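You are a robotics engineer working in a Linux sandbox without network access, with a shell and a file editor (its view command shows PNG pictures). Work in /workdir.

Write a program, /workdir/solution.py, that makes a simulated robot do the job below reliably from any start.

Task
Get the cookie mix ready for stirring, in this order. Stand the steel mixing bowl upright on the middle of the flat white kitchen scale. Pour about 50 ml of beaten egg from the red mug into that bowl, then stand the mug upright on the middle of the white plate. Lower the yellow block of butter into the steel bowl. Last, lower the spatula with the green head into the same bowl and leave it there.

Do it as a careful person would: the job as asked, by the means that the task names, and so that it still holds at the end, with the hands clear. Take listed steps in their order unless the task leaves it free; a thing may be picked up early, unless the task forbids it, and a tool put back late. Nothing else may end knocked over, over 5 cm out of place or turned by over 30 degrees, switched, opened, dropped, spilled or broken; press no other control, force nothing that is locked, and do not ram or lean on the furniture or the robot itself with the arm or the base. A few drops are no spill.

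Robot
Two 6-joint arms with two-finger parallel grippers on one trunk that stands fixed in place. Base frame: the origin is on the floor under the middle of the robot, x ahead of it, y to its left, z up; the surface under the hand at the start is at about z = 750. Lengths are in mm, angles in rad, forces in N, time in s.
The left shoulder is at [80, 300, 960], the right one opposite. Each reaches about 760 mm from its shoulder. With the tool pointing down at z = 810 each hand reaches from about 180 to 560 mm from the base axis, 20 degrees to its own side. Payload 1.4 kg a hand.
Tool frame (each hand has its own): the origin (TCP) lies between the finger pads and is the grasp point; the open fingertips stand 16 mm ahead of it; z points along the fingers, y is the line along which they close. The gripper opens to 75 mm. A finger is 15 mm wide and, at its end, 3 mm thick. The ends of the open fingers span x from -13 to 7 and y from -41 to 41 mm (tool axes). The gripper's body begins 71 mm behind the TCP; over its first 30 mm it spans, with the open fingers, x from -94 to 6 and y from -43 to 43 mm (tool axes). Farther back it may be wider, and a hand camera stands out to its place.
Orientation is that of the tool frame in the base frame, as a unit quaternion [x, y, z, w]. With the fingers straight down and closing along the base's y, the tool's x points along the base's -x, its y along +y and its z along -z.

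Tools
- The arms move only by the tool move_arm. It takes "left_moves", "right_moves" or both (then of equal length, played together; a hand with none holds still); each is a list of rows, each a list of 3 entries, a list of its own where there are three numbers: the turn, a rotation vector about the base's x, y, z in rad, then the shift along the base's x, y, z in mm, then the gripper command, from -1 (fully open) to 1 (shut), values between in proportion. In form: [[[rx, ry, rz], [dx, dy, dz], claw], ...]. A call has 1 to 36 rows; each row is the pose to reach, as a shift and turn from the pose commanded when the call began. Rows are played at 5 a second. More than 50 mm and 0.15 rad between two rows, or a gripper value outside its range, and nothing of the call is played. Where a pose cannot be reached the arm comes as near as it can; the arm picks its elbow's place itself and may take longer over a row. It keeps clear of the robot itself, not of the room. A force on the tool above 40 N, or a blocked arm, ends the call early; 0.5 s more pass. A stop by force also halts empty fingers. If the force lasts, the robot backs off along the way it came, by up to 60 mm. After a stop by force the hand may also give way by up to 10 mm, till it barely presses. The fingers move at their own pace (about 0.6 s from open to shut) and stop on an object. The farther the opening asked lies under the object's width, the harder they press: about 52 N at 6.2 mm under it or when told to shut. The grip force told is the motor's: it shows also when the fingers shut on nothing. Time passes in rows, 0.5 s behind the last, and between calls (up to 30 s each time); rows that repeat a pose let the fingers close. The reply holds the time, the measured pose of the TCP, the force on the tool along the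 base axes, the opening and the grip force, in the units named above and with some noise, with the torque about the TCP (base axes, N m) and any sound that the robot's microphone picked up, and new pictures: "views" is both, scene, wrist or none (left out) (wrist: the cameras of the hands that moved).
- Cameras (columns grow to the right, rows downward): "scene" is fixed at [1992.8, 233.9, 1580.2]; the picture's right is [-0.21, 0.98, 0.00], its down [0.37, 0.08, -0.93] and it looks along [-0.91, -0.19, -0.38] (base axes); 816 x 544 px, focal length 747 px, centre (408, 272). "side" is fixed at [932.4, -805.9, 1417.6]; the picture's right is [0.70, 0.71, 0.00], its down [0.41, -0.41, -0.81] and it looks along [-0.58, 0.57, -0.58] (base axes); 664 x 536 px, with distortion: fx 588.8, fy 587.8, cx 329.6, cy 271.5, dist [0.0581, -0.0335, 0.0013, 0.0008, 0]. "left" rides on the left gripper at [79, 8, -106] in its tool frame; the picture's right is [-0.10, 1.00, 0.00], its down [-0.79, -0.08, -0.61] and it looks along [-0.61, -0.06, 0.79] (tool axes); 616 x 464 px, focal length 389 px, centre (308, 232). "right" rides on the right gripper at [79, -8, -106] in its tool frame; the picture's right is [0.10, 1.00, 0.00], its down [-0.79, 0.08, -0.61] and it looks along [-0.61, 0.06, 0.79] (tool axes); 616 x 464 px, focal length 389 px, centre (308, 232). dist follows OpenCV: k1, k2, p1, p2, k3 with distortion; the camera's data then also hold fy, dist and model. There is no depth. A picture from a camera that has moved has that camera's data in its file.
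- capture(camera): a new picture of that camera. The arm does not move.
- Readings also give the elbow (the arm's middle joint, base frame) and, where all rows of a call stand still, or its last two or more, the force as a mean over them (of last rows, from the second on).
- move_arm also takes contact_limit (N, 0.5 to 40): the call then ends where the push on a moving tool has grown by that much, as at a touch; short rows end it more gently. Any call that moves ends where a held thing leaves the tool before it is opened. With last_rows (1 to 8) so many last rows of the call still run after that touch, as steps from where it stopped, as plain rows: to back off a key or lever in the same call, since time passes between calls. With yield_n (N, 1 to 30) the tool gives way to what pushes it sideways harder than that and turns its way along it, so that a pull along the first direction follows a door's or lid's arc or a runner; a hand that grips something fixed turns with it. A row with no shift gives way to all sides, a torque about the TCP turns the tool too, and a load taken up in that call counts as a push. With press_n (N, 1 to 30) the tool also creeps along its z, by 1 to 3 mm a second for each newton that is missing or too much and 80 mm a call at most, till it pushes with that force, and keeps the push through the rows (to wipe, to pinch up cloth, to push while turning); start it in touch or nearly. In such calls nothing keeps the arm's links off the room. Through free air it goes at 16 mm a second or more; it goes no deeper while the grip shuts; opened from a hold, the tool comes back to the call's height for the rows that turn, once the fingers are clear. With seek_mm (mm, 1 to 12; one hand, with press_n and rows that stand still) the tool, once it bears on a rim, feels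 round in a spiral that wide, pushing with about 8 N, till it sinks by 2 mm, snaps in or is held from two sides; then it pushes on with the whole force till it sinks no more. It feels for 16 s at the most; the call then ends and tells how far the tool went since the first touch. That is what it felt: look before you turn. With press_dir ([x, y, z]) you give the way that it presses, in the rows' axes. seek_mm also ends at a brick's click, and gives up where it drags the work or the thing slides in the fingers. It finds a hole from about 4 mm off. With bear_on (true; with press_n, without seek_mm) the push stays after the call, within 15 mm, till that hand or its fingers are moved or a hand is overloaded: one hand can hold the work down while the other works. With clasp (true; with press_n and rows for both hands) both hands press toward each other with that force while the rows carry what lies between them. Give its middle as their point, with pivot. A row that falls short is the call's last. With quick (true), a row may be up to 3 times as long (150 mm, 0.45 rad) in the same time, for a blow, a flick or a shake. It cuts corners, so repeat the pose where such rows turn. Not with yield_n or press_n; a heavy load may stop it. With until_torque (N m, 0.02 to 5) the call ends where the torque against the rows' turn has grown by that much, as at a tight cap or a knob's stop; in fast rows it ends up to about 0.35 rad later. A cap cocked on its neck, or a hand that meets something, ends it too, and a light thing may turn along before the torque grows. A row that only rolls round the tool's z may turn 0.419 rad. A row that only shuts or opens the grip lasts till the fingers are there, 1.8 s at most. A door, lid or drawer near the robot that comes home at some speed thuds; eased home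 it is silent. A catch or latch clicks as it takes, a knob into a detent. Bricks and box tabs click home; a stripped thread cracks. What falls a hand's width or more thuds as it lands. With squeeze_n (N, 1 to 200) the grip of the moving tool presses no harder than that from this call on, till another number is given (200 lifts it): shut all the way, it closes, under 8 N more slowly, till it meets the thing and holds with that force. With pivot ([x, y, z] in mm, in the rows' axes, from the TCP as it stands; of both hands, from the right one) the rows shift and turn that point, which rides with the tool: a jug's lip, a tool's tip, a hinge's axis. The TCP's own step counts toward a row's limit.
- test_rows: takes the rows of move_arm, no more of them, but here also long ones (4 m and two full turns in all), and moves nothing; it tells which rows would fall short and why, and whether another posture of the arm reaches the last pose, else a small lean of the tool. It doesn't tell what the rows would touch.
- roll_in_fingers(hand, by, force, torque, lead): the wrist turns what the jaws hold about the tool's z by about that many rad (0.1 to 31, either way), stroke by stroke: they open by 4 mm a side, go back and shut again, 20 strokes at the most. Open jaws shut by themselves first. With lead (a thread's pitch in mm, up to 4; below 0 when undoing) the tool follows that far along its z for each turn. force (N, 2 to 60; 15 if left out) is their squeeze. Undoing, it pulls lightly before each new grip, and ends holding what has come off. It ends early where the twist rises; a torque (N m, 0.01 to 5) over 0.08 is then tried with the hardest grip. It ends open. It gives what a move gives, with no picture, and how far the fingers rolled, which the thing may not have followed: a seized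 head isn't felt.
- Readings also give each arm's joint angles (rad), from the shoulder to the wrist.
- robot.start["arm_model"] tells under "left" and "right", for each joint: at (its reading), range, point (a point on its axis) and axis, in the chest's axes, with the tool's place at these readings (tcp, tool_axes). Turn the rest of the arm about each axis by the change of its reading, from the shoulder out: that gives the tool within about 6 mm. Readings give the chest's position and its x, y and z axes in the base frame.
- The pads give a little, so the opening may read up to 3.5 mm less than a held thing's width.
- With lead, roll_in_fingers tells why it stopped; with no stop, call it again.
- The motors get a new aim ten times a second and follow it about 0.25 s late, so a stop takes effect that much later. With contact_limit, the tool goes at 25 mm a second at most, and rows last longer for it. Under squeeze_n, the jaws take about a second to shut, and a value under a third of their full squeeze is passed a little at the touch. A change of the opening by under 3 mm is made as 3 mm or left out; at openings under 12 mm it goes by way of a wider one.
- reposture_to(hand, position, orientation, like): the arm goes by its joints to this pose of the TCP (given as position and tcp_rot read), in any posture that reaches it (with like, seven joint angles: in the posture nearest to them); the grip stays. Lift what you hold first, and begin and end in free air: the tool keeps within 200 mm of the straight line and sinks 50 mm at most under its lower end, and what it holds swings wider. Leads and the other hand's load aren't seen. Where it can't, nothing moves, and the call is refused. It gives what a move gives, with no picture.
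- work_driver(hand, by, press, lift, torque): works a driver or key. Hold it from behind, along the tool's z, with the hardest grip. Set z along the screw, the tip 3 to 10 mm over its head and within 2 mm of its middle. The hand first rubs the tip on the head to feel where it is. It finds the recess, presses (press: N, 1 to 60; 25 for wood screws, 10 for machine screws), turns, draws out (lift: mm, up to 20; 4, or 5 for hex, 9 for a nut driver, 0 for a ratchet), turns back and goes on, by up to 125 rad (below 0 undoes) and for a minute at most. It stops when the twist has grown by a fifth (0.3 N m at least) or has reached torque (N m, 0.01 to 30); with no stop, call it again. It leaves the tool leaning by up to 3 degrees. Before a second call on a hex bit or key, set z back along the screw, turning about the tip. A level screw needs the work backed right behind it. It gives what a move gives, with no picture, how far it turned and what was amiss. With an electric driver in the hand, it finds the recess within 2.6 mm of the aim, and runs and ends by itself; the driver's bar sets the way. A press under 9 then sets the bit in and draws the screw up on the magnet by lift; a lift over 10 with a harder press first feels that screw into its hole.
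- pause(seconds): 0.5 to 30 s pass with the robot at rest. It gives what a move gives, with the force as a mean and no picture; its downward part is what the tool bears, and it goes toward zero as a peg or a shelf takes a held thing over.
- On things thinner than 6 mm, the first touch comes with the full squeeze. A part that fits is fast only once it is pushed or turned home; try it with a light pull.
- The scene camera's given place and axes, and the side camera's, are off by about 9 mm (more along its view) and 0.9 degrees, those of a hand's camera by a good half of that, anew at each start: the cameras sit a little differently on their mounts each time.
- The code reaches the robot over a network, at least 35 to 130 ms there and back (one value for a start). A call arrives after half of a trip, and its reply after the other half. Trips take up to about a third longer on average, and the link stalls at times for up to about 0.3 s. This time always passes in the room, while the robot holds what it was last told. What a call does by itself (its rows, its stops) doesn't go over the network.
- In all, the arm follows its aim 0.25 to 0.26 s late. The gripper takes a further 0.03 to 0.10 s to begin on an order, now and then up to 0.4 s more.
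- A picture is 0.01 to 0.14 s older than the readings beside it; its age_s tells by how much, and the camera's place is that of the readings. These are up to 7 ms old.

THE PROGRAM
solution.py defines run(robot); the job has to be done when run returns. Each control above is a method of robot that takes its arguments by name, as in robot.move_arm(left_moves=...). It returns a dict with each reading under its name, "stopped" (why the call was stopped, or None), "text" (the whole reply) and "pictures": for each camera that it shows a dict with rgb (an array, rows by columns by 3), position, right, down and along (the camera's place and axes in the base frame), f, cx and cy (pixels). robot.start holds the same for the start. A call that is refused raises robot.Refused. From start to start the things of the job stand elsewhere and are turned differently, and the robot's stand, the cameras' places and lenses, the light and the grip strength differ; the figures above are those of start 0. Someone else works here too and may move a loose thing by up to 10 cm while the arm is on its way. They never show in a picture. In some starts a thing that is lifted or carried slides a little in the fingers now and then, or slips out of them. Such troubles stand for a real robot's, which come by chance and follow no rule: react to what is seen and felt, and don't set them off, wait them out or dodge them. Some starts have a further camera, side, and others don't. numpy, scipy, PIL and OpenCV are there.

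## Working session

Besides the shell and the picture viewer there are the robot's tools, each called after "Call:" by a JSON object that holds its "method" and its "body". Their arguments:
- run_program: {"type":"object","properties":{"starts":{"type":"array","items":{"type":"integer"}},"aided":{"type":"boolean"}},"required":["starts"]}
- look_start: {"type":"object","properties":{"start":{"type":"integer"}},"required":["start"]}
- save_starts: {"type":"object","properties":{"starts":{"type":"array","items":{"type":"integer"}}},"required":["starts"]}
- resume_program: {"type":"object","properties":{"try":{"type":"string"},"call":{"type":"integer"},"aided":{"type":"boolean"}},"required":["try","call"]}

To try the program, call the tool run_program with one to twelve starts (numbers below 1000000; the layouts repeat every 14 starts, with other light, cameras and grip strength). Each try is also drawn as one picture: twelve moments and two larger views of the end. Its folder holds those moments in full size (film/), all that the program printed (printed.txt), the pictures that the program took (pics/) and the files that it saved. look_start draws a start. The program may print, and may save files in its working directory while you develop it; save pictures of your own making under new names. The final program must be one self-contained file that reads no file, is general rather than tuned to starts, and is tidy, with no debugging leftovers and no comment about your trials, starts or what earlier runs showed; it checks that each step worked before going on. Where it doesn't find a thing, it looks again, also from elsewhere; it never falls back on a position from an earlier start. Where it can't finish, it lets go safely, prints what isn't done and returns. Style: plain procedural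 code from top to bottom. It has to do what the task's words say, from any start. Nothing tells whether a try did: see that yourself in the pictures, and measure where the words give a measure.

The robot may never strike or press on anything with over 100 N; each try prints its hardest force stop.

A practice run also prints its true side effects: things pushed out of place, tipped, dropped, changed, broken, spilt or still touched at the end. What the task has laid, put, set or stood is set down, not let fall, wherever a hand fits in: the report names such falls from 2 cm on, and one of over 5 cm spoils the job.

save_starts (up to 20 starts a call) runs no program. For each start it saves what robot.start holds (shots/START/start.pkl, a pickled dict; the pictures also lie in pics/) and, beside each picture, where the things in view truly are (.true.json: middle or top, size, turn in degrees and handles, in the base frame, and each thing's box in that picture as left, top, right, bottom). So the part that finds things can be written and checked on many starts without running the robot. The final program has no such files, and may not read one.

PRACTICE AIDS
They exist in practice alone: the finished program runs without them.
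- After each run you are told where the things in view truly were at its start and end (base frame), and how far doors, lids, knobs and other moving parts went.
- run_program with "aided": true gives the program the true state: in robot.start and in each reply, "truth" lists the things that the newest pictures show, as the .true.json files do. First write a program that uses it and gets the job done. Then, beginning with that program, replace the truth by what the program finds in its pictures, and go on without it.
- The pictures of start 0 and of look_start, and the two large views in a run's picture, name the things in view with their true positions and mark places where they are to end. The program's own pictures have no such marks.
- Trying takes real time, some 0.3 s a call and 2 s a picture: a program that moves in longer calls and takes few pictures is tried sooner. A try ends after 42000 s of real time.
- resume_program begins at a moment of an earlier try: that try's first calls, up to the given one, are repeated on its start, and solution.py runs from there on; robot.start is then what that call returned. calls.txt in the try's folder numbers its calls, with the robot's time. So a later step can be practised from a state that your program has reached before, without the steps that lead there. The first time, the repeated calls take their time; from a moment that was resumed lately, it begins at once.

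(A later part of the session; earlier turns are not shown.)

View /workdir/tmp/m0.png

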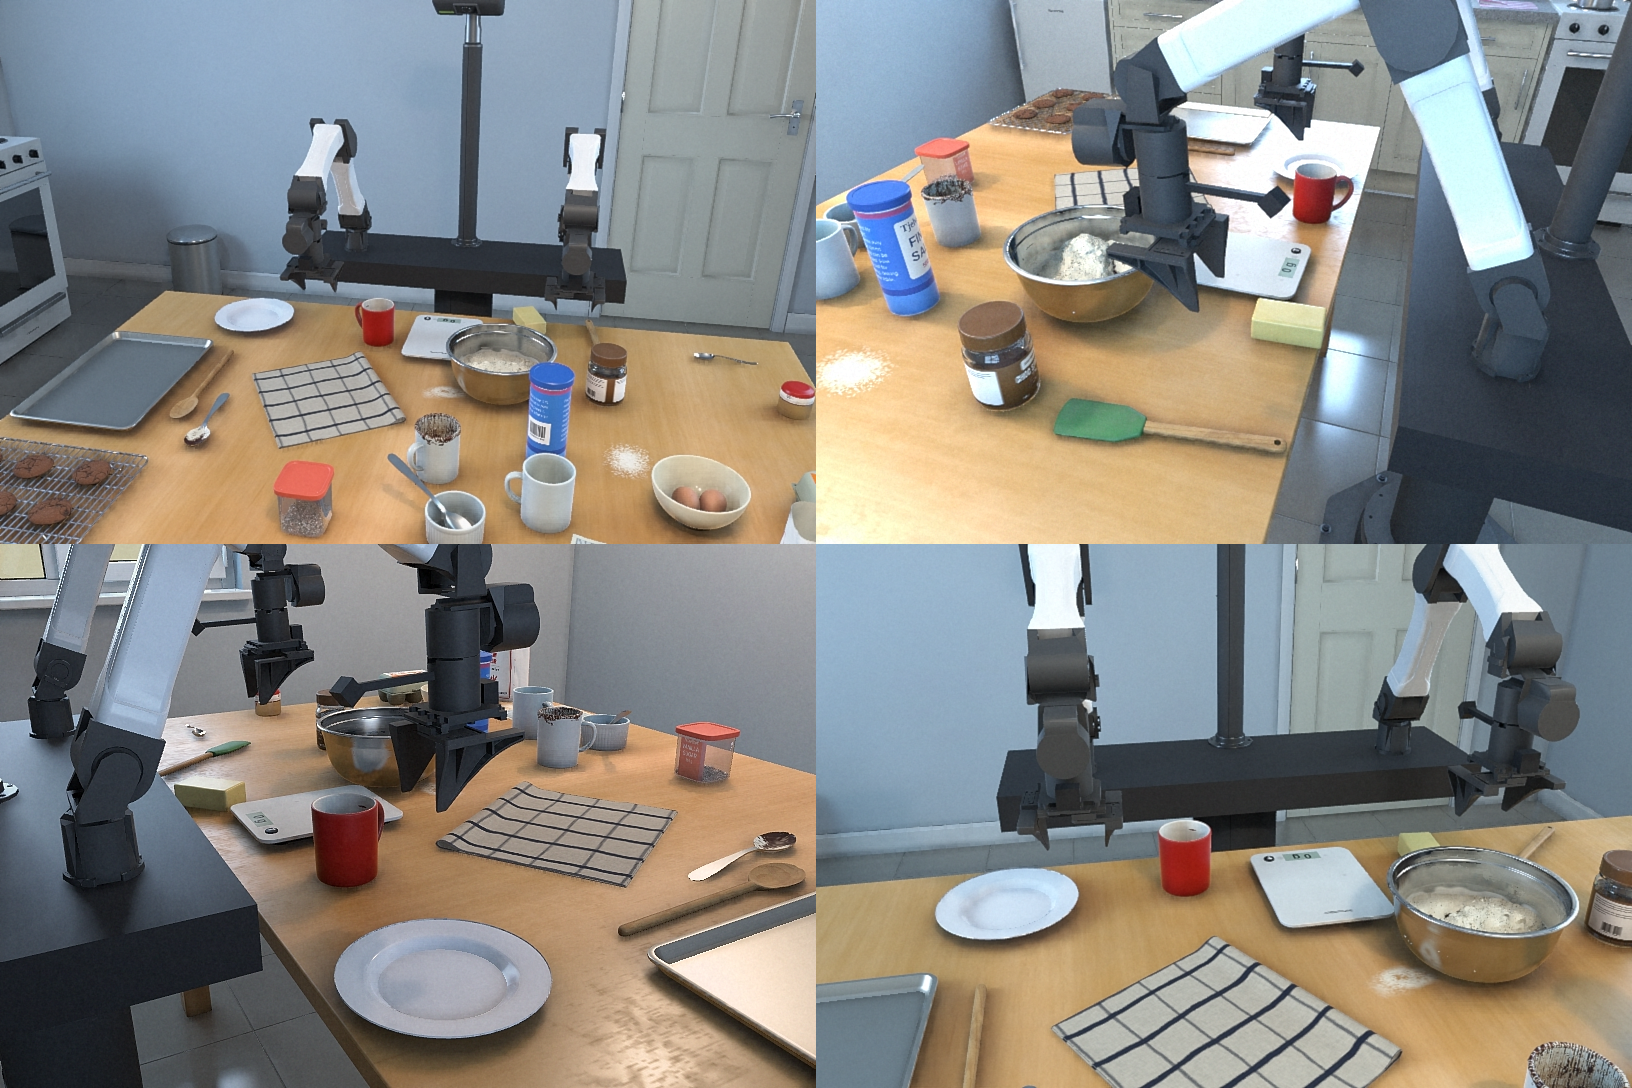

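View /workdir/tmp/m1.png

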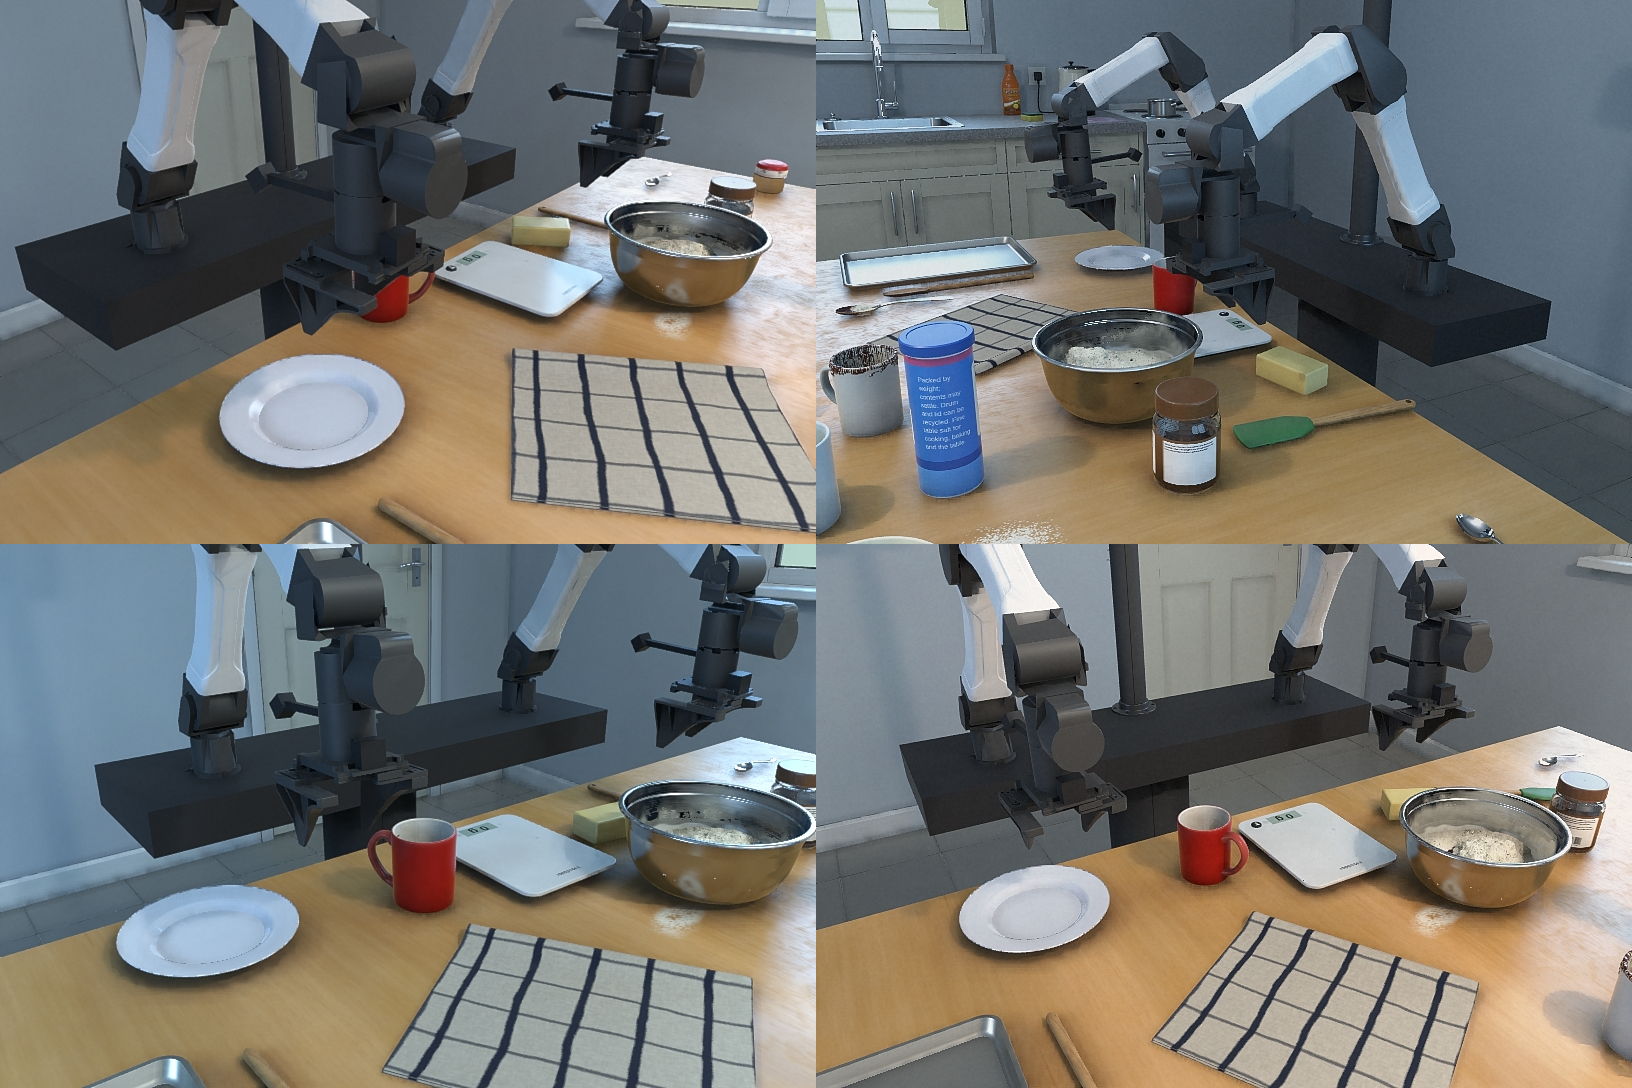

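View /workdir/tmp/m2.png

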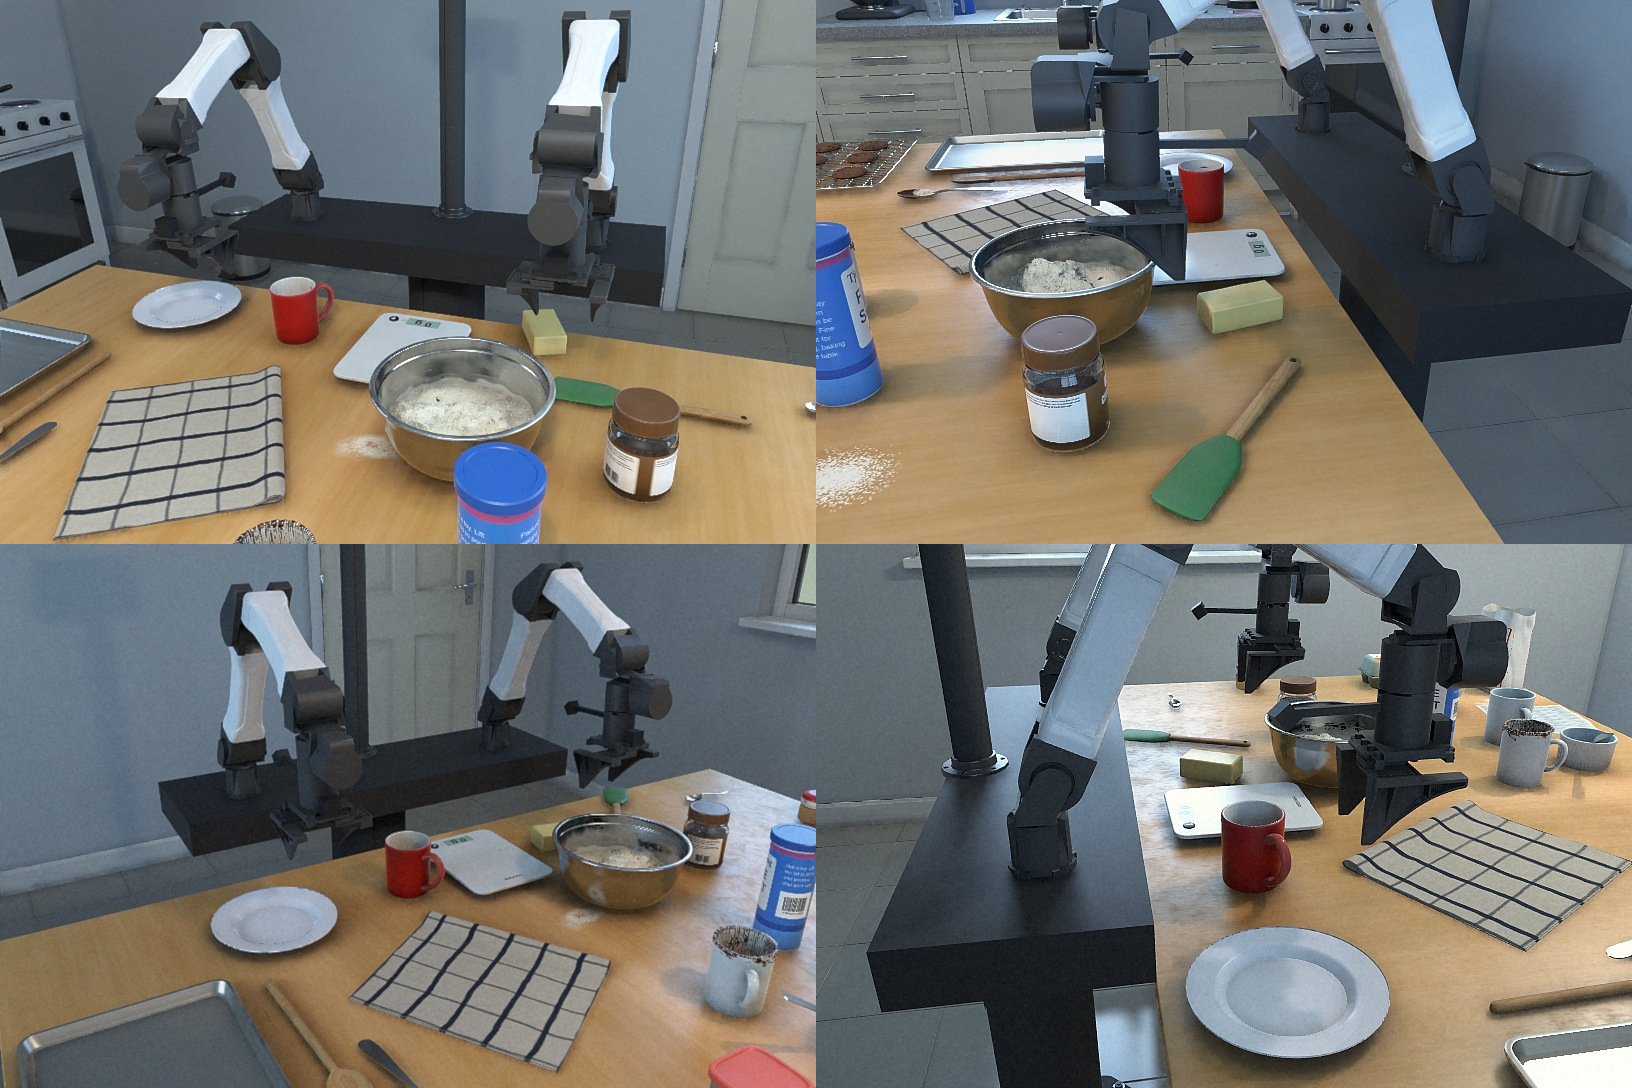

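```bash
mkdir -p /workdir/dev; cd /workdir; cat > dev/lib0.py <<'E'
import numpy as np, pickle, cv2, time
from scipy.spatial.transform import Rotation as Rot
from scipy.optimize import least_squares
DOWN=np.diag([-1.,1,-1])
def rv(v): return Rot.from_rotvec(np.asarray(v,float)).as_matrix()
def logr(R): return Rot.from_matrix(R).as_rotvec()
def rx(d): return rv([np.radians(d),0,0])
def ry(d): return rv([0,np.radians(d),0])
def rz(d): return rv([0,0,np.radians(d)])
JI=[0,1,3,4,5,6]
def model(start,hand):
    m=start['arm_model'][hand]
    U,_,Vt=np.linalg.svd(np.array(m['tool_axes']).T)
    ax=np.array(m['axis'])[JI]; ax/=np.linalg.norm(ax,axis=1)[:,None]
    c=np.array([0,0,960.])
    return dict(at=np.array(m['at'])[JI],rng=np.array(m['range'])[JI],pt=np.array(m['point'])[JI]+c,ax=ax,tcp=np.array(m['tcp'])+c,R=U@Vt)
def fk(m,q,full=False):
    R=np.eye(3);t=np.zeros(3);P=[];A=[]
    for i in range(6):
        P.append(R@m['pt'][i]+t);A.append(R@m['ax'][i])
        r=cv2.Rodrigues(m['ax'][i]*(q[i]-m['at'][i]))[0]
        t=t+R@(m['pt'][i]-r@m['pt'][i]);R=R@r
    if full: return R@m['tcp']+t,R@m['R'],np.array(P),np.array(A)
    return R@m['tcp']+t,R@m['R']
def ik(m,p,R,q0=None,it=60):
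    q=m['at'].copy() if q0 is None else np.array(q0,float)
    for _ in range(it):
        pp,RR,P,A=fk(m,q,True)
        e=np.r_[p-pp,200*cv2.Rodrigues(R@RR.T)[0].ravel()]
        if np.abs(e).max()<0.05: break
        J=np.vstack([np.cross(A,pp-P).T,200*A.T])
        d=np.linalg.solve(J.T@J+100*np.eye(6),J.T@e)
        d*=min(1,0.4/np.abs(d).max())
        q=np.clip(q+d,m['rng'][:,0],m['rng'][:,1])
    return q,np.linalg.norm(e),np.minimum(q-m['rng'][:,0],m['rng'][:,1]-q).min()
def pose(r,h): return np.array(r[h+'_position']),Rot.from_quat(r[h+'_tcp_rot']).as_matrix()
class Bot:
    def __init__(s,robot):
        s.robot=robot;s.r=robot.start;s.grip={'left':-1,'right':-1};s.log=[]
    def keep(s,r,tag=''):
        s.r=r; s.log.append((tag,r)); return r
    def show(s,h,tag=''):
        r=s.r;p,R=pose(r,h)
        print(tag,h,'t',r['time_s'],'p',p,'z',R[:,2].round(3),'y',R[:,1].round(3),'F',r[h+'_contact_force'],'M',r[h+'_moment'],'w',r[h+'_width'],'g',r[h+'_grasp_force'],'q',r[h+'_joint angles'],'stop',r['stopped'],flush=True)
    def rows(s,h,p,R,step=30,turn=0.12,n=None):
        p0,R0=pose(s.r,h)
        d=np.array(p,float)-p0; w=logr((R0 if R is None else R)@R0.T)
        if n is None: n=int(max(1,np.ceil(np.linalg.norm(d)/step),np.ceil(np.linalg.norm(w)/turn)))
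        return [[list(map(float,w*k/n)),list(map(float,d*k/n)),s.grip[h]] for k in range(1,n+1)]
    def go(s,h,p,R=None,step=30,turn=0.12,hold=1,tag='',**kw):
        rows=s.rows(h,p,R,step,turn)
        if len(rows)>34: rows=s.rows(h,p,R,n=34)
        rows+= [rows[-1]]*hold
        s.keep(s.robot.move_arm(**{h+'_moves':rows},**kw),tag); s.show(h,tag); return s.r
    def jaw(s,h,g,tag='jaw',**kw):
        s.grip[h]=g
        s.keep(s.robot.move_arm(**{h+'_moves':[[[0,0,0],[0,0,0],g]]*2},**kw),tag); s.show(h,tag); return s.r
    def cap(s,c,tag=''):
        r=s.robot.capture(camera=c); s.log.append((tag,r)); return r
    def save(s,name='log.pkl'):
        pickle.dump([('start',dict(s.robot.start))]+[(t,dict(r)) for t,r in s.log],open(name,'wb'))
E
cat > tmp/t1.py <<'E'
import sys; sys.path.insert(0,'dev')
from lib0 import *
st=pickle.load(open('shots/0/start.pkl','rb'))
m=model(st,'left')
np.set_printoptions(precision=2,suppress=True)
for z in (950,1000,1050,1100,1150):
  for x in (200,250,300,350,400):
    print(z,x,[ (t,round(float(e)),round(float(mg),2)) for t in (-20,-10,0,10,20) for q,e,mg in [ik(m,np.array([x,300,z]),ry(t)@DOWN)]])
E
python3 tmp/t1.py
```

```text
950 200 [(-20, 0, 0.44), (-10, 0, 0.36), (0, 0, 0.28), (10, 0, 0.2), (20, 0, 0.11)]
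950 250 [(-20, 0, 0.57), (-10, 0, 0.45), (0, 0, 0.33), (10, 0, 0.21), (20, 0, 0.09)]
950 300 [(-20, 0, 0.65), (-10, 0, 0.49), (0, 0, 0.34), (10, 0, 0.19), (20, 0, 0.04)]
950 350 [(-20, 0, 0.68), (-10, 0, 0.49), (0, 0, 0.31), (10, 0, 0.12), (20, 19, 0.0)]
950 400 [(-20, 0, 0.68), (-10, 0, 0.46), (0, 0, 0.24), (10, 0, 0.02), (20, 86, 0.0)]
1000 200 [(-20, 0, 0.26), (-10, 0, 0.17), (0, 0, 0.08), (10, 2, 0.0), (20, 30, 0.0)]
1000 250 [(-20, 0, 0.37), (-10, 0, 0.25), (0, 0, 0.13), (10, 0, 0.01), (20, 35, 0.0)]
1000 300 [(-20, 0, 0.45), (-10, 0, 0.29), (0, 0, 0.14), (10, 3, 0.0), (20, 54, 0.0)]
1000 350 [(-20, 0, 0.48), (-10, 0, 0.3), (0, 0, 0.11), (10, 24, 0.0), (20, 101, 0.0)]
1000 400 [(-20, 0, 0.48), (-10, 0, 0.26), (0, 0, 0.03), (10, 77, 0.0), (20, 219, 0.0)]
1050 200 [(-20, 0, 0.1), (-10, 2, 0.0), (0, 36, 0.0), (10, 71, 0.0), (20, 109, 0.0)]
1050 250 [(-20, 0, 0.19), (-10, 0, 0.06), (0, 22, 0.0), (10, 67, 0.0), (20, 119, 0.0)]
1050 300 [(-20, 0, 0.26), (-10, 0, 0.09), (0, 21, 0.0), (10, 80, 0.0), (20, 175, 0.0)]
1050 350 [(-20, 0, 0.28), (-10, 0, 0.09), (0, 35, 0.0), (10, 132, 0.0), (20, 236, 0.0)]
1050 400 [(-20, 0, 0.28), (-10, 0, 0.04), (0, 83, 0.0), (10, 209, 0.0), (20, 210, 0.0)]
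1100 200 [(-20, 24, 0.0), (-10, 67, 0.0), (0, 117, 0.0), (10, 186, 0.0), (20, 436, 0.0)]
1100 250 [(-20, 0, 0.01), (-10, 47, 0.0), (0, 106, 0.0), (10, 341, 0.0), (20, 333, 0.0)]
1100 300 [(-20, 0, 0.06), (-10, 40, 0.0), (0, 118, 0.0), (10, 318, 0.0), (20, 346, 0.0)]
1100 350 [(-20, 0, 0.07), (-10, 49, 0.0), (0, 231, 0.0), (10, 251, 0.0), (20, 311, 0.04)]
1100 400 [(-20, 0, 0.04), (-10, 109, 0.0), (0, 185, 0.0), (10, 187, 0.0), (20, 224, 0.0)]
1150 200 [(-20, 100, 0.0), (-10, 301, 0.0), (0, 347, 0.0), (10, 333, 0.0), (20, 438, 0.04)]
1150 250 [(-20, 72, 0.0), (-10, 202, 0.0), (0, 259, 0.0), (10, 308, 0.0), (20, 392, 0.05)]
1150 300 [(-20, 60, 0.0), (-10, 239, 0.0), (0, 270, 0.0), (10, 270, 0.0), (20, 319, 0.0)]
1150 350 [(-20, 69, 0.0), (-10, 208, 0.0), (0, 262, 0.02), (10, 287, 0.07), (20, 295, 0.1)]
1150 400 [(-20, 104, 0.0), (-10, 110, 0.0), (0, 167, 0.0), (10, 205, 0.0), (20, 238, 0.0)]
```

```bash
cd /workdir; cat > tmp/body.py <<'E'
def run(robot):
    b=Bot(robot)
    b.go('left',[398,300,1000],DOWN,tag='up');b.go('right',[398,-300,1000],DOWN,tag='up')
    b.cap('scene')
    for p,R in [([300,300,1010],DOWN),([300,200,1010],rz(-20)@DOWN),([280,250,1000],rz(-70)@DOWN),([380,300,1000],rz(-90)@DOWN),([300,300,1000],rz(60)@DOWN),([260,300,1000],DOWN)]:
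        b.go('left',p,R,hold=2,views='wrist')
    b.go('left',[300,400,1000],DOWN)
    for p,R in [([300,-300,1010],DOWN),([300,-200,1010],rz(20)@DOWN),([350,-150,1000],rz(70)@DOWN),([380,-50,1000],rz(90)@DOWN),([300,-400,1000],rz(-30)@DOWN),([260,-300,1000],DOWN)]:
        b.go('right',p,R,hold=2,views='wrist')
    print(b.r['text'])
    b.save()
E
cat dev/lib0.py tmp/body.py > solution.py
```

```text
(no output)
```

Call:
{"method": "run_program", "body": {"starts": [0], "aided": true}}

```text
start 0: the program ran to its end; ended at 35 s after 16 calls; force stops 0; side effects: none; picture: runs/002_start0/film.png
truly, at the start (base frame, mm): steel mixing bowl middle [570.0, 150.0, 801.0], turned -90.0 degrees; kitchen scale pan top [398.0, 0.0, 768.0], turned -90.0 degrees; mug middle [392.0, -173.0, 797.0], turned -120.0 degrees; side plate middle [351.0, -496.0, 761.0], turned 72.0 degrees; butter middle [256.0, 198.0, 768.0], turned 22.0 degrees; silicone spatula middle [339.0, 364.0, 756.0], turned 8.0 degrees; lid middle [570.0, 370.0, 853.0], turned -80.0 degrees; choc spread jar middle [570.0, 370.0, 805.0], turned -80.0 degrees; kitchen scale middle [380.0, 0.0, 759.0], turned -90.0 degrees; checked tea towel middle [679.0, -207.0, 752.0], its own corners [[620.0, -395.0, 751.0], [619.0, -394.0, 753.0], [874.0, -235.0, 753.0], [875.0, -236.0, 751.0]], 51% lying open; teaspoon middle [350.0, 650.0, 757.0], turned -90.0 degrees; wooden spoon middle [680.0, -475.0, 758.0], turned 2.0 degrees; salt drum lid middle [814.0, 255.0, 928.0], turned -65.0 degrees; salt drum middle [814.0, 255.0, 840.0], turned -65.0 degrees
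truly, at the end (base frame, mm): steel mixing bowl middle [570.0, 150.0, 801.0], turned -90.0 degrees; kitchen scale pan top [398.0, 0.0, 768.0], turned -90.0 degrees; mug middle [392.0, -173.0, 797.0], turned -120.0 degrees; side plate middle [351.0, -496.0, 761.0], turned 72.0 degrees; butter middle [256.0, 198.0, 768.0], turned 22.0 degrees; silicone spatula middle [339.0, 364.0, 756.0], turned 8.0 degrees; lid middle [570.0, 370.0, 853.0], turned -80.0 degrees; kitchen scale tare button middle [294.0, -55.0, 769.0], slid to -0.0 (shut 0.0, open 2.0); choc spread jar middle [570.0, 370.0, 805.0], turned -80.0 degrees; teaspoon middle [350.0, 650.0, 757.0], turned -90.0 degrees; kitchen scale middle [380.0, 0.0, 759.0], turned -90.0 degrees
truly, parts that move: kitchen scale tare button slides from 0 (shut) to 2 (open) mm: -0 at the start, -0 to -0 on the way, -0 at the end
765, 1.4, 1.573, 0.906] stop None
 left t 19.5 p [ 260.5  301.3 1000. ] z [ 0.002 -0.002 -1.   ] y [-0.016  1.    -0.002] F [2.6, 0.6, 2.3] M [0.01, -0.01, 0.07] w 75.0 g 0.1 q [-0.01, -0.103, 0.0, 1.843, 1.4, 1.569, 0.005] stop None
 left t 21.1 p [ 297.   399.2 1000.5] z [ 0.006 -0.    -1.   ] y [0.008 1.    0.   ] F [-3.4, -2.0, -1.8] M [0.05, -0.02, -0.02] w 75.0 g 0.1 q [-0.339, 0.096, 0.0, 1.644, 1.398, 1.569, -0.347] stop None
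 right t 22.9 p [ 299.6 -300.  1010.7] z [-0.01   0.004 -1.   ] y [0.002 1.    0.004] F [3.2, -0.5, 1.8] M [0.04, 0.08, -0.03] w 75.0 g 0.1 q [-0.003, 0.058, 0.0, 1.646, 1.447, 1.566, -0.002] stop None
 right t 24.7 p [ 297.3 -199.6 1011. ] z [ 0.009 -0.003 -1.   ] y [-0.347  0.938 -0.005] F [1.2, -1.3, 0.4] M [0.05, 0.04, 0.05] w 75.0 g 0.1 q [0.398, 0.112, 0.0, 1.583, 1.44, 1.578, 0.044] stop None
 right t 27.3 p [ 351.  -151.7 1001.8] z [ 0.009  0.001 -1.   ] y [-0.936  0.352 -0.008] F [-2.9, -2.9, -2.4] M [-0.02, 0.01, -0.03] w 75.0 g 0.1 q [0.557, 0.34, 0.0, 1.337, 1.456, 1.576, -0.654] stop None
 right t 28.5 p [376.6 -86.7 999.5] z [ 0.046  0.032 -0.998] y [-0.988  0.15  -0.041] F [2.8, 2.1, 1.0] M [0.19, -0.22, -0.04] w 75.0 g 0.1 q [0.674, 0.525, 0.0, 1.075, 1.485, 1.574, -0.749] stop None
 right t 32.9 p [ 290.1 -405.5  997.2] z [-0.014  0.043 -0.999] y [0.484 0.874 0.031] F [-2.3, 1.1, -0.9] M [-0.09, -0.02, 0.05] w 75.0 g 0.1 q [-0.459, 0.126, 0.0, 1.63, 1.417, 1.539, 0.047] stop None
 right t 34.9 p [ 261.2 -298.2 1001.2] z [-0.01   0.012 -1.   ] y [0.014 1.    0.012] F [2.4, 0.2, 1.3] M [0.06, -0.02, -0.06] w 75.0 g 0.1 q [-0.003, -0.093, 0.0, 1.831, 1.412, 1.559, 0.012] stop None
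time_s: 34.9
left_position: [297.4, 399.5, 1000.8]
left_tcp_rot: [0.004, 1.0, 0.0, 0.003]
left_contact_force: [-3.2, -1.9, -1.5]
left_mean force: [-2.54, -1.21, -1.49]
left_moment: [0.06, -0.05, 0.01]
left_width: 75.0
left_grasp_force: 0.1
left_joint angles: [-0.34, 0.096, 0.0, 1.641, 1.398, 1.569, -0.349]
left_elbow: [102.8, 315.1, 1223.0]
right_position: [261.2, -298.2, 1001.2]
right_tcp_rot: [0.007, 1.0, 0.006, -0.005]
right_contact_force: [2.4, 0.2, 1.3]
right_mean force: [3.58, -0.51, 1.98]
right_moment: [0.06, -0.02, -0.06]
right_width: 75.0
right_grasp_force: 0.1
right_joint angles: [-0.003, -0.093, 0.0, 1.831, 1.412, 1.559, 0.012]
right_elbow: [55.9, -300.2, 1223.1]
right joints allow a turn about the tool's z of: [2.094, -2.269]
chest position: [-0.2, -0.0, 960.0]
chest axes: [[1.0, 0.0, 0.0], [0.0, 1.0, 0.0], [0.0, 0.0, 1.0]]
```

```bash
cd /workdir; ls runs/002_start0 runs/002_start0/pics; cat runs/002_start0/calls.txt | cut -c1-200 | head -20; cat > dev/mont.py <<'E'
import cv2,sys,numpy as np
def mont(ims,cols,w=None,out='/workdir/tmp/m.png',labels=None):
    h0,w0=ims[0].shape[:2]; w=w or w0; h=int(h0*w/w0)
    ims=[cv2.resize(i,(w,h),interpolation=cv2.INTER_AREA if i.shape[1]>w else cv2.INTER_CUBIC) for i in ims]
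    if labels:
        for i,l in zip(ims,labels): cv2.putText(i,str(l),(3,14),0,0.45,(0,0,0),3);cv2.putText(i,str(l),(3,14),0,0.45,(0,255,255),1)
    while len(ims)%cols: ims.append(ims[0]*0)
    cv2.imwrite(out,np.vstack([np.hstack(ims[i:i+cols]) for i in range(0,len(ims),cols)]))
if __name__=='__main__':
    f=sys.argv[3:]
    mont([cv2.imread(x) for x in f],int(sys.argv[1]),int(sys.argv[2]),labels=[x.split('/')[1][:14]+' '+x.split('/')[-1][:-4] for x in f])
E
python3 dev/mont.py 3 500 $(ls runs/002_start0/pics/*left.png | tail -6) $(ls runs/002_start0/pics/*right.png | tail -6)
```

```text
runs/002_start0:
calls.txt
film
film.png
log.pkl
pics
printed.txt
solution.py

runs/002_start0/pics:
000_left.json
000_left.png
000_right.json
000_right.png
000_scene.json
000_scene.png
000_side.json
000_side.png
003_scene.json
003_scene.png
004_left.json
004_left.png
005_left.json
005_left.png
006_left.json
006_left.png
008_left.json
008_left.png
009_left.json
009_left.png
011_left.json
011_left.png
013_right.json
013_right.png
015_right.json
015_right.png
016_right.json
016_right.png
017_right.json
017_right.png
019_right.json
019_right.png
020_right.json
020_right.png
1 1.6 s move_arm
2 3.2 s move_arm
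3 3.3 s capture
4 5.1 s move_arm
5 6.9 s move_arm
6 9.5 s move_arm
7 11.3 s move_arm
8 16.7 s move_arm
9 19.5 s move_arm
10 21.1 s move_arm
11 22.9 s move_arm
12 24.7 s move_arm
13 27.3 s move_arm
14 28.5 s move_arm
15 32.9 s move_arm
16 34.9 s move_arm
```

View /workdir/tmp/m.png

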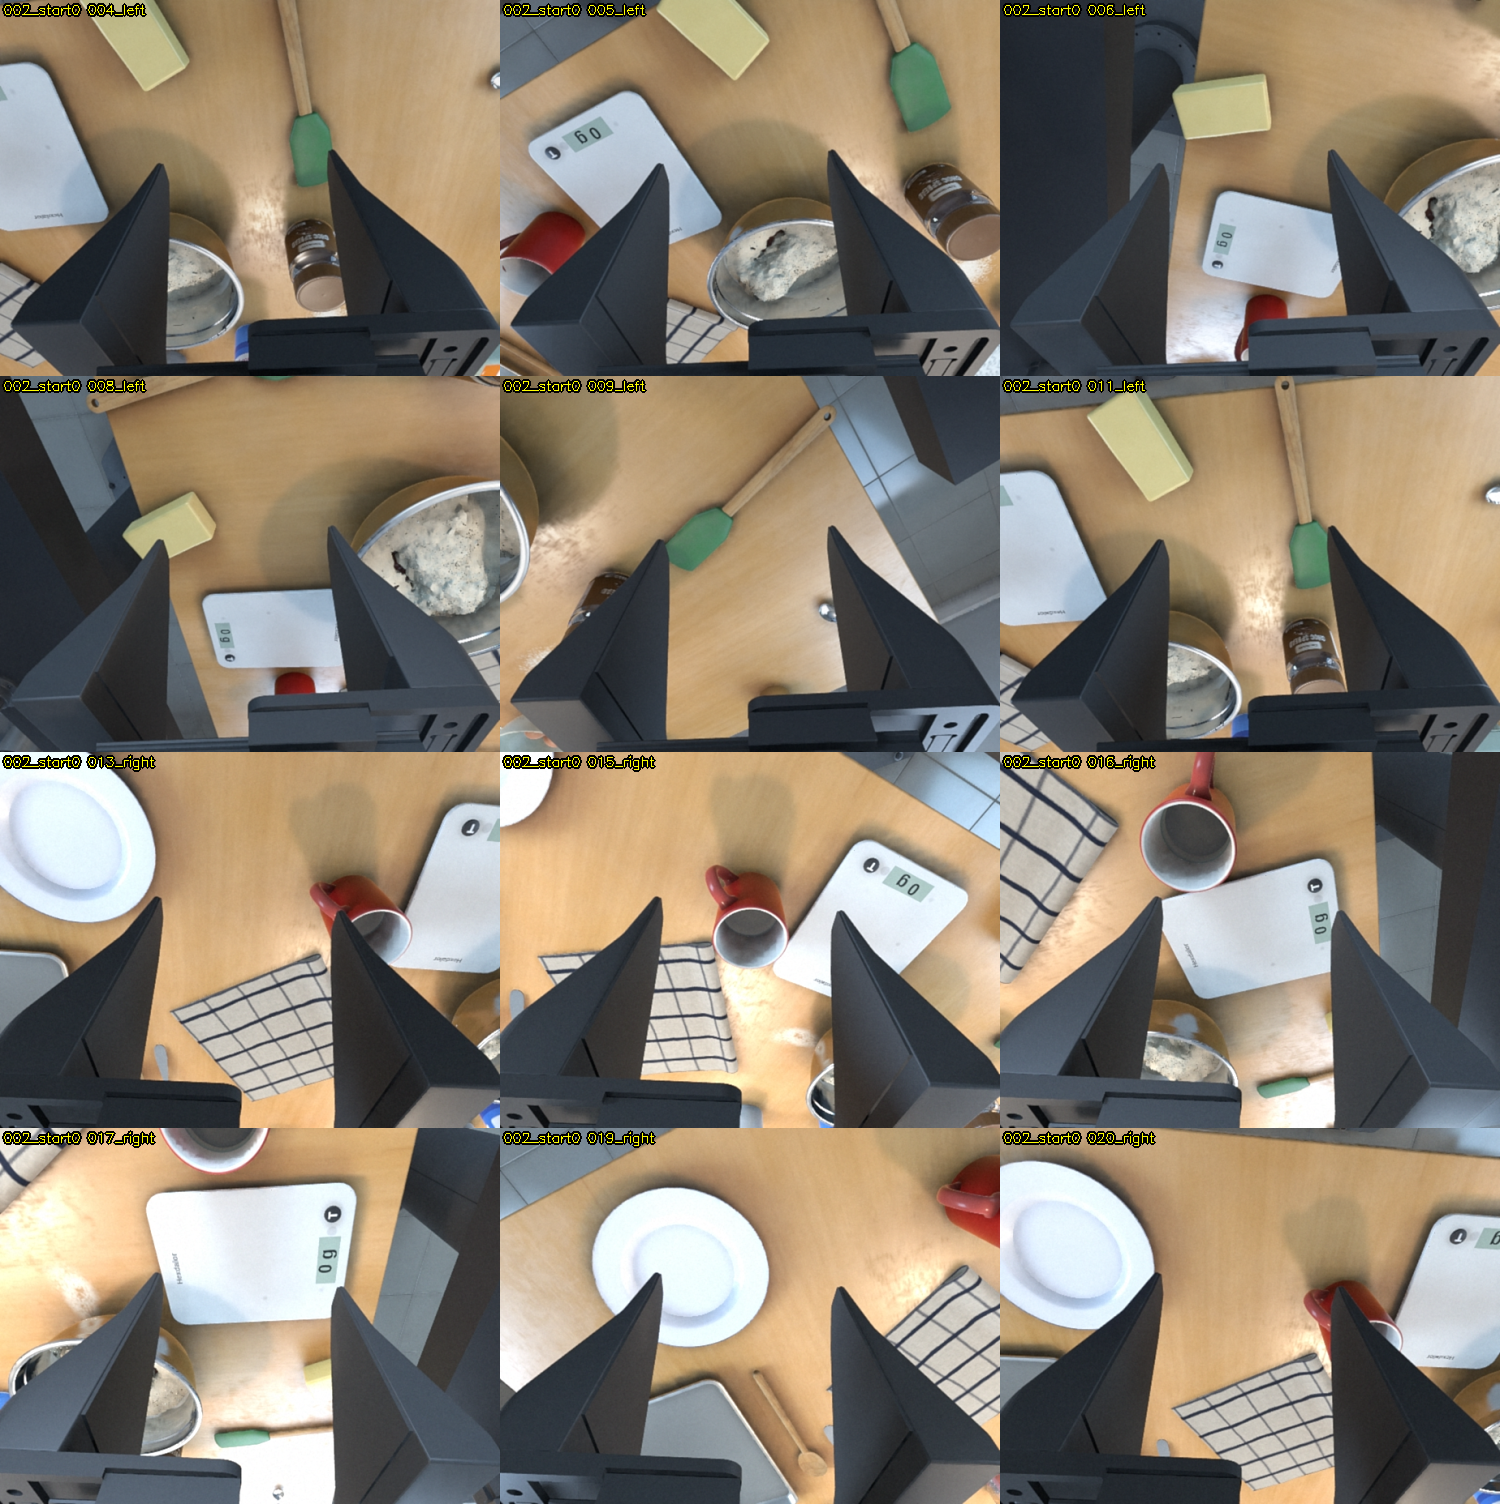

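```bash
cd /workdir; python3 -c "
import cv2,numpy as np,pickle
a=cv2.imread('runs/002_start0/pics/016_right.png')[0:200,140:340]
b=cv2.imread('runs/002_start0/pics/017_right.png')[40:240,290:490]
c=cv2.imread('runs/002_start0/pics/015_right.png')[100:300,220:420]
cv2.imwrite('tmp/m.png',np.hstack([cv2.resize(x,None,fx=2.5,fy=2.5,interpolation=cv2.INTER_CUBIC) for x in (a,b,c)]))
L=pickle.load(open('runs/002_start0/log.pkl','rb'))
print(L[13][1].keys()); print(L[13][1]['truth'])
"
```

```text
dict_keys(['stopped', 'text', 'time_s', 'left_position', 'left_tcp_rot', 'left_contact_force', 'left_mean force', 'left_moment', 'left_width', 'left_grasp_force', 'left_joint angles', 'left_elbow', 'right_position', 'right_tcp_rot', 'right_contact_force', 'right_mean force', 'right_moment', 'right_width', 'right_grasp_force', 'right_joint angles', 'right_elbow', "right joints allow a turn about the tool's z of", 'chest position', 'chest axes', 'truth', 'pictures'])
[{'name': 'steel mixing bowl', 'centre': [570.0, 150.0, 801.0], 'size': [234.0, 234.0, 101.0], 'yaw': -90.0, 'tilt': 0, 'foot_top_z': [750.0, 851.0]}, {'name': 'kitchen scale pan', 'top': [398.0, 0.0, 768.0], 'size': [146.0, 140.0], 'yaw': -90.0}, {'name': 'mug', 'centre': [392.0, -173.0, 797.0], 'size': [116.0, 78.0, 95.0], 'yaw': -120.0, 'tilt': 0, 'foot_top_z': [750.0, 845.0], 'handles': [[366.0, -219.0, 805.0]]}, {'name': 'side plate', 'centre': [351.0, -496.0, 761.0], 'size': [200.0, 200.0, 22.0], 'yaw': 72.0, 'tilt': 0, 'foot_top_z': [750.0, 772.0]}, {'name': 'butter', 'centre': [256.0, 198.0, 768.0], 'size': [100.0, 55.0, 36.0], 'yaw': 22.0, 'tilt': 0, 'foot_top_z': [750.0, 786.0]}, {'name': 'silicone spatula', 'centre': [339.0, 364.0, 756.0], 'size': [266.0, 54.0, 13.0], 'yaw': 8.0, 'tilt': 0, 'foot_top_z': [750.0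, 763.0], 'handles': [[290.0, 357.0, 757.0]]}, {'name': 'kitchen scale tare button', 'centre': [294.0, -55.0, 769.0], 'handles': [[294.0, -55.0, 771.0]], 'moves': 'slides', 'axis': [0.0, 0.0, -1.0], 'now': -0.0, 'shut_open': [0.0, 2.0]}, {'name': 'kitchen scale', 'centre': [380.0, 0.0, 759.0], 'size': [170.0, 220.0, 18.0], 'yaw': -90.0, 'tilt': 0, 'foot_top_z': [750.0, 768.0]}, {'name': 'lid', 'centre': [570.0, 370.0, 853.0], 'size': [74.0, 73.0, 20.0], 'yaw': -80.0, 'tilt': 0, 'foot_top_z': [843.0, 863.0]}, {'name': 'choc spread jar', 'centre': [570.0, 370.0, 805.0], 'size': [78.0, 78.0, 110.0], 'yaw': -80.0, 'tilt': 0, 'foot_top_z': [750.0, 860.0]}, {'name': 'teaspoon', 'centre': [350.0, 650.0, 757.0], 'size': [140.0, 29.0, 14.0], 'yaw': -90.0, 'tilt': 0, 'foot_top_z': [750.0, 764.0], 'handles': [[350.0, 669.0, 757.0]]}, {'name': 'checked tea towel', 'centre': [679.0, -207.0, 752.0], 'corners': [[875.0, -236.0, 751.0], [738.0, -20.0, 756.0], [484.0, -177.0, 756.0], [620.0, -395.0, 751.0]], 'top_z': 762.0, 'own_corners': [[620.0, -395.0, 751.0], [619.0, -394.0, 753.0], [874.0, -235.0, 753.0], [875.0, -236.0, 751.0]], 'lies_open': 0.51}]
```

View /workdir/tmp/m.png

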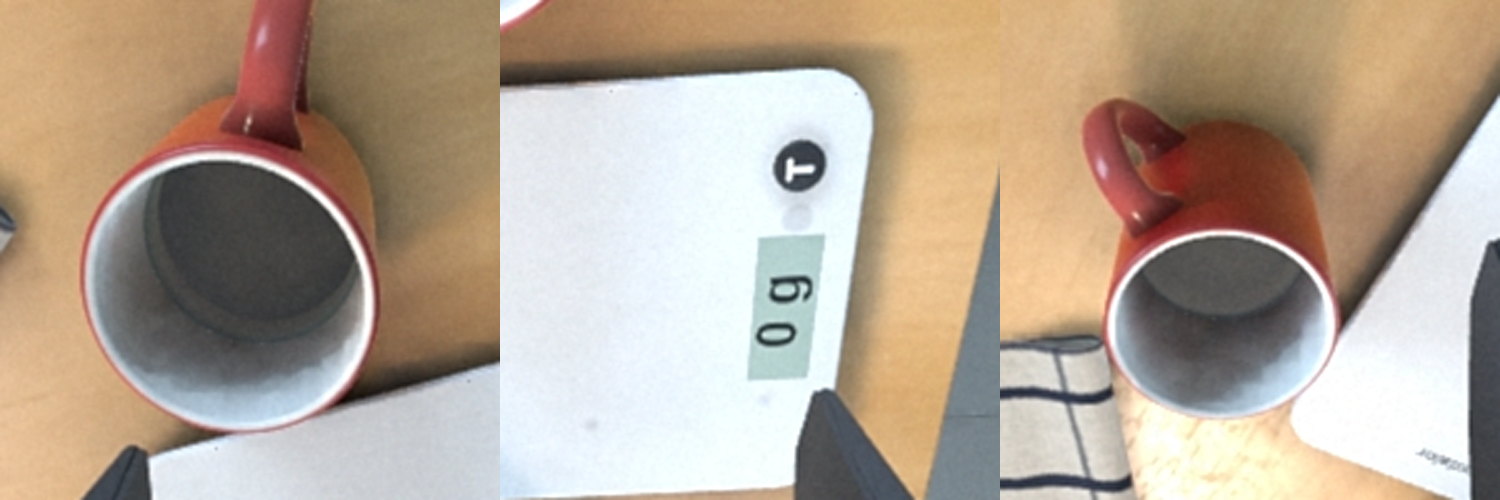

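```bash
cd /workdir; cat >> dev/lib0.py <<'E'
def T(r,name):
    for t in r.get('truth',[]):
        if t['name']==name: return t
def tshow(r,*names):
    for n in names:
        t=T(r,n); print('   TRUE',n,None if t is None else {k:v for k,v in t.items() if k not in('name',)})
E
cat > tmp/body.py <<'E'
def run(robot):
    b=Bot(robot); h='left'
    c=np.array(T(robot.start,'steel mixing bowl')['centre']); s=np.array(T(robot.start,'kitchen scale pan')['top'])
    b.go('right',[330,-300,1000],rz(60)@DOWN)
    a=140; u=rz(a)[:,0]
    R=rz(a-90)@rx(-10)@DOWN
    g=np.array([c[0],c[1],836])+u*110
    b.go(h,[398,300,950],DOWN)
    b.go(h,g-R[:,2]*80,R)
    b.jaw(h,-0.3)
    b.go(h,g-R[:,2]*80,R,views='wrist')
    b.go(h,g,R,step=15,hold=2)
    b.go(h,g,R,views='both')
    b.jaw(h,1,views='both'); tshow(b.r,'steel mixing bowl')
    b.go(h,g+[0,0,30],R,step=6,hold=2,views='both'); tshow(b.r,'steel mixing bowl')
    b.go(h,g+[0,0,60],R,step=8,hold=4,views='both'); tshow(b.r,'steel mixing bowl')
    b.cap('side')
    g2=g+np.r_[(s-c)[:2],0]
    b.go(h,g2+[0,0,60],R,step=15,hold=4,views='both'); tshow(b.r,'steel mixing bowl')
    b.cap('side');b.cap('right')
    b.save()
E
cat dev/lib0.py tmp/body.py > solution.py
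```

```text
(no output)
```

Call:
{"method": "run_program", "body": {"starts": [3], "aided": true}}

```text
start 3: the program ran to its end; ended at 22 s after 14 calls; force stops 0; side effects: bowl is still touched; picture: runs/003_start3/film.png
truly, at the start (base frame, mm): steel mixing bowl middle [570.0, 200.0, 801.0], turned -90.0 degrees; kitchen scale pan top [398.0, 50.0, 768.0], turned -90.0 degrees; mug middle [307.0, -137.0, 797.0], turned 151.0 degrees; side plate middle [348.0, -410.0, 761.0], turned 67.0 degrees; butter middle [326.0, 248.0, 768.0], turned -7.0 degrees; silicone spatula middle [337.0, 429.0, 756.0], turned -51.0 degrees; lid middle [570.0, 420.0, 853.0], turned -80.0 degrees; choc spread jar middle [570.0, 420.0, 805.0], turned -80.0 degrees; kitchen scale middle [380.0, 50.0, 759.0], turned -90.0 degrees; kitchen scale tare button middle [294.0, -5.0, 769.0], slid to -0.0 (shut 0.0, open 2.0); checked tea towel middle [679.0, -157.0, 752.0], its own corners [[620.0, -345.0, 751.0], [619.0, -344.0, 753.0], [874.0, -185.0, 753.0], [875.0, -186.0, 751.0]], 51% lying open; wooden spoon middle [680.0, -425.0, 758.0], turned 2.0 degrees; teaspoon middle [350.0, 700.0, 757.0], turned -90.0 degrees; salt drum lid middle [814.0, 305.0, 928.0], turned -65.0 degrees; salt drum middle [814.0, 305.0, 840.0], turned -65.0 degrees
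truly, at the end (base frame, mm): steel mixing bowl middle [380.0, 99.0, 836.0], turned -81.0 degrees; kitchen scale pan top [398.0, 50.0, 768.0], turned -90.0 degrees; mug middle [307.0, -137.0, 797.0], turned 151.0 degrees; side plate middle [348.0, -410.0, 761.0], turned 67.0 degrees; butter middle [326.0, 248.0, 768.0], turned -7.0 degrees; silicone spatula middle [337.0, 429.0, 756.0], turned -51.0 degrees; kitchen scale middle [380.0, 50.0, 759.0], turned -90.0 degrees; kitchen scale tare button middle [294.0, -5.0, 769.0], slid to -0.0 (shut 0.0, open 2.0); lid middle [570.0, 420.0, 853.0], turned -80.0 degrees; choc spread jar middle [570.0, 420.0, 805.0], turned -80.0 degrees
truly, parts that move: kitchen scale tare button slides from 0 (shut) to 2 (open) mm: -0 at the start, -0 to -0 on the way, -0 at the end
 -0.3] M [-0.03, -0.08, -0.01] w 75.0 g 0.0 q [0.003, 0.438, 0.0, 1.431, 1.285, 1.564, -0.002] stop None
 left t 6.3 p [476.3 281.9 924.2] z [ 0.143 -0.094 -0.985] y [-0.753  0.636 -0.17 ] F [-5.6, -0.9, -0.7] M [0.06, 0.08, -0.06] w 75.0 g 0.0 q [-0.075, 0.562, 0.0, 1.333, 1.11, 1.466, 0.805] stop None
jaw left t 7.4 p [476.  282.1 923.5] z [ 0.137 -0.095 -0.986] y [-0.755  0.635 -0.165] F [-4.3, 0.0, -0.6] M [0.07, -0.01, -0.06] w 49.0 g 0.0 q [-0.075, 0.565, 0.0, 1.33, 1.115, 1.466, 0.806] stop None
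 left t 8.3 p [476.1 280.3 917.3] z [ 0.142 -0.107 -0.984] y [-0.755  0.631 -0.178] F [-1.0, 0.0, 0.4] M [0.03, 0.02, 0.02] w 49.0 g 0.0 q [-0.075, 0.565, 0.0, 1.358, 1.084, 1.454, 0.808] stop None
 left t 10.5 p [488.1 272.2 837. ] z [ 0.137 -0.114 -0.984] y [-0.754  0.633 -0.178] F [0.8, 0.1, 1.3] M [0.03, 0.06, -0.01] w 49.0 g 0.1 q [-0.058, 0.693, 0.0, 1.477, 0.84, 1.449, 0.824] stop None
 left t 11.4 p [483.7 270.6 832.3] z [ 0.126 -0.115 -0.985] y [-0.755  0.633 -0.17 ] F [2.8, 0.1, 1.4] M [0.03, 0.08, -0.05] w 49.0 g 0.0 q [-0.054, 0.693, 0.0, 1.501, 0.827, 1.449, 0.827] stop None
jaw left t 12.6 p [486.2 263.7 835.6] z [ 0.139 -0.134 -0.981] y [-0.736  0.649 -0.193] F [-0.8, -0.6, 1.7] M [-0.01, -0.61, -0.11] w 10.6 g 56.5 q [-0.044, 0.689, 0.0, 1.494, 0.824, 1.431, 0.813] stop None
   TRUE steel mixing bowl {'centre': [576.0, 203.0, 802.0], 'size': [234.0, 234.0, 101.0], 'yaw': -84.0, 'tilt': 1, 'foot_top_z': [748.0, 856.0]}
 left t 14.8 p [483.2 266.9 849.3] z [ 0.108 -0.123 -0.986] y [-0.757  0.633 -0.162] F [-1.4, -2.2, -4.8] M [-0.12, -0.16, -0.21] w 10.2 g 56.8 q [-0.049, 0.684, 0.0, 1.443, 0.911, 1.443, 0.829] stop None
   TRUE steel mixing bowl {'centre': [572.0, 211.0, 806.0], 'size': [234.0, 234.0, 101.0], 'yaw': -82.0, 'tilt': 6, 'foot_top_z': [740.0, 873.0]}
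 left t 17.3 p [472.3 280.5 877.8] z [ 0.052 -0.068 -0.996] y [-0.776  0.625 -0.083] F [1.1, -0.3, -7.7] M [0.11, 0.23, -0.05] w 9.9 g 56.9 q [-0.059, 0.658, 0.0, 1.363, 1.073, 1.501, 0.834] stop None
   TRUE steel mixing bowl {'centre': [552.0, 235.0, 815.0], 'size': [234.0, 234.0, 101.0], 'yaw': -81.0, 'tilt': 17, 'foot_top_z': [719.0, 912.0]}
 left t 22.0 p [298.  139.1 897.3] z [ 0.073 -0.028 -0.997] y [-0.766  0.639 -0.074] F [5.2, -2.1, -8.5] M [0.33, 0.76, -0.06] w 10.0 g 57.6 q [0.45, 0.072, 0.0, 2.084, 0.909, 1.58, 1.326] stop None
   TRUE steel mixing bowl {'centre': [380.0, 99.0, 836.0], 'size': [234.0, 234.0, 101.0], 'yaw': -81.0, 'tilt': 18, 'foot_top_z': [738.0, 934.0]}
```

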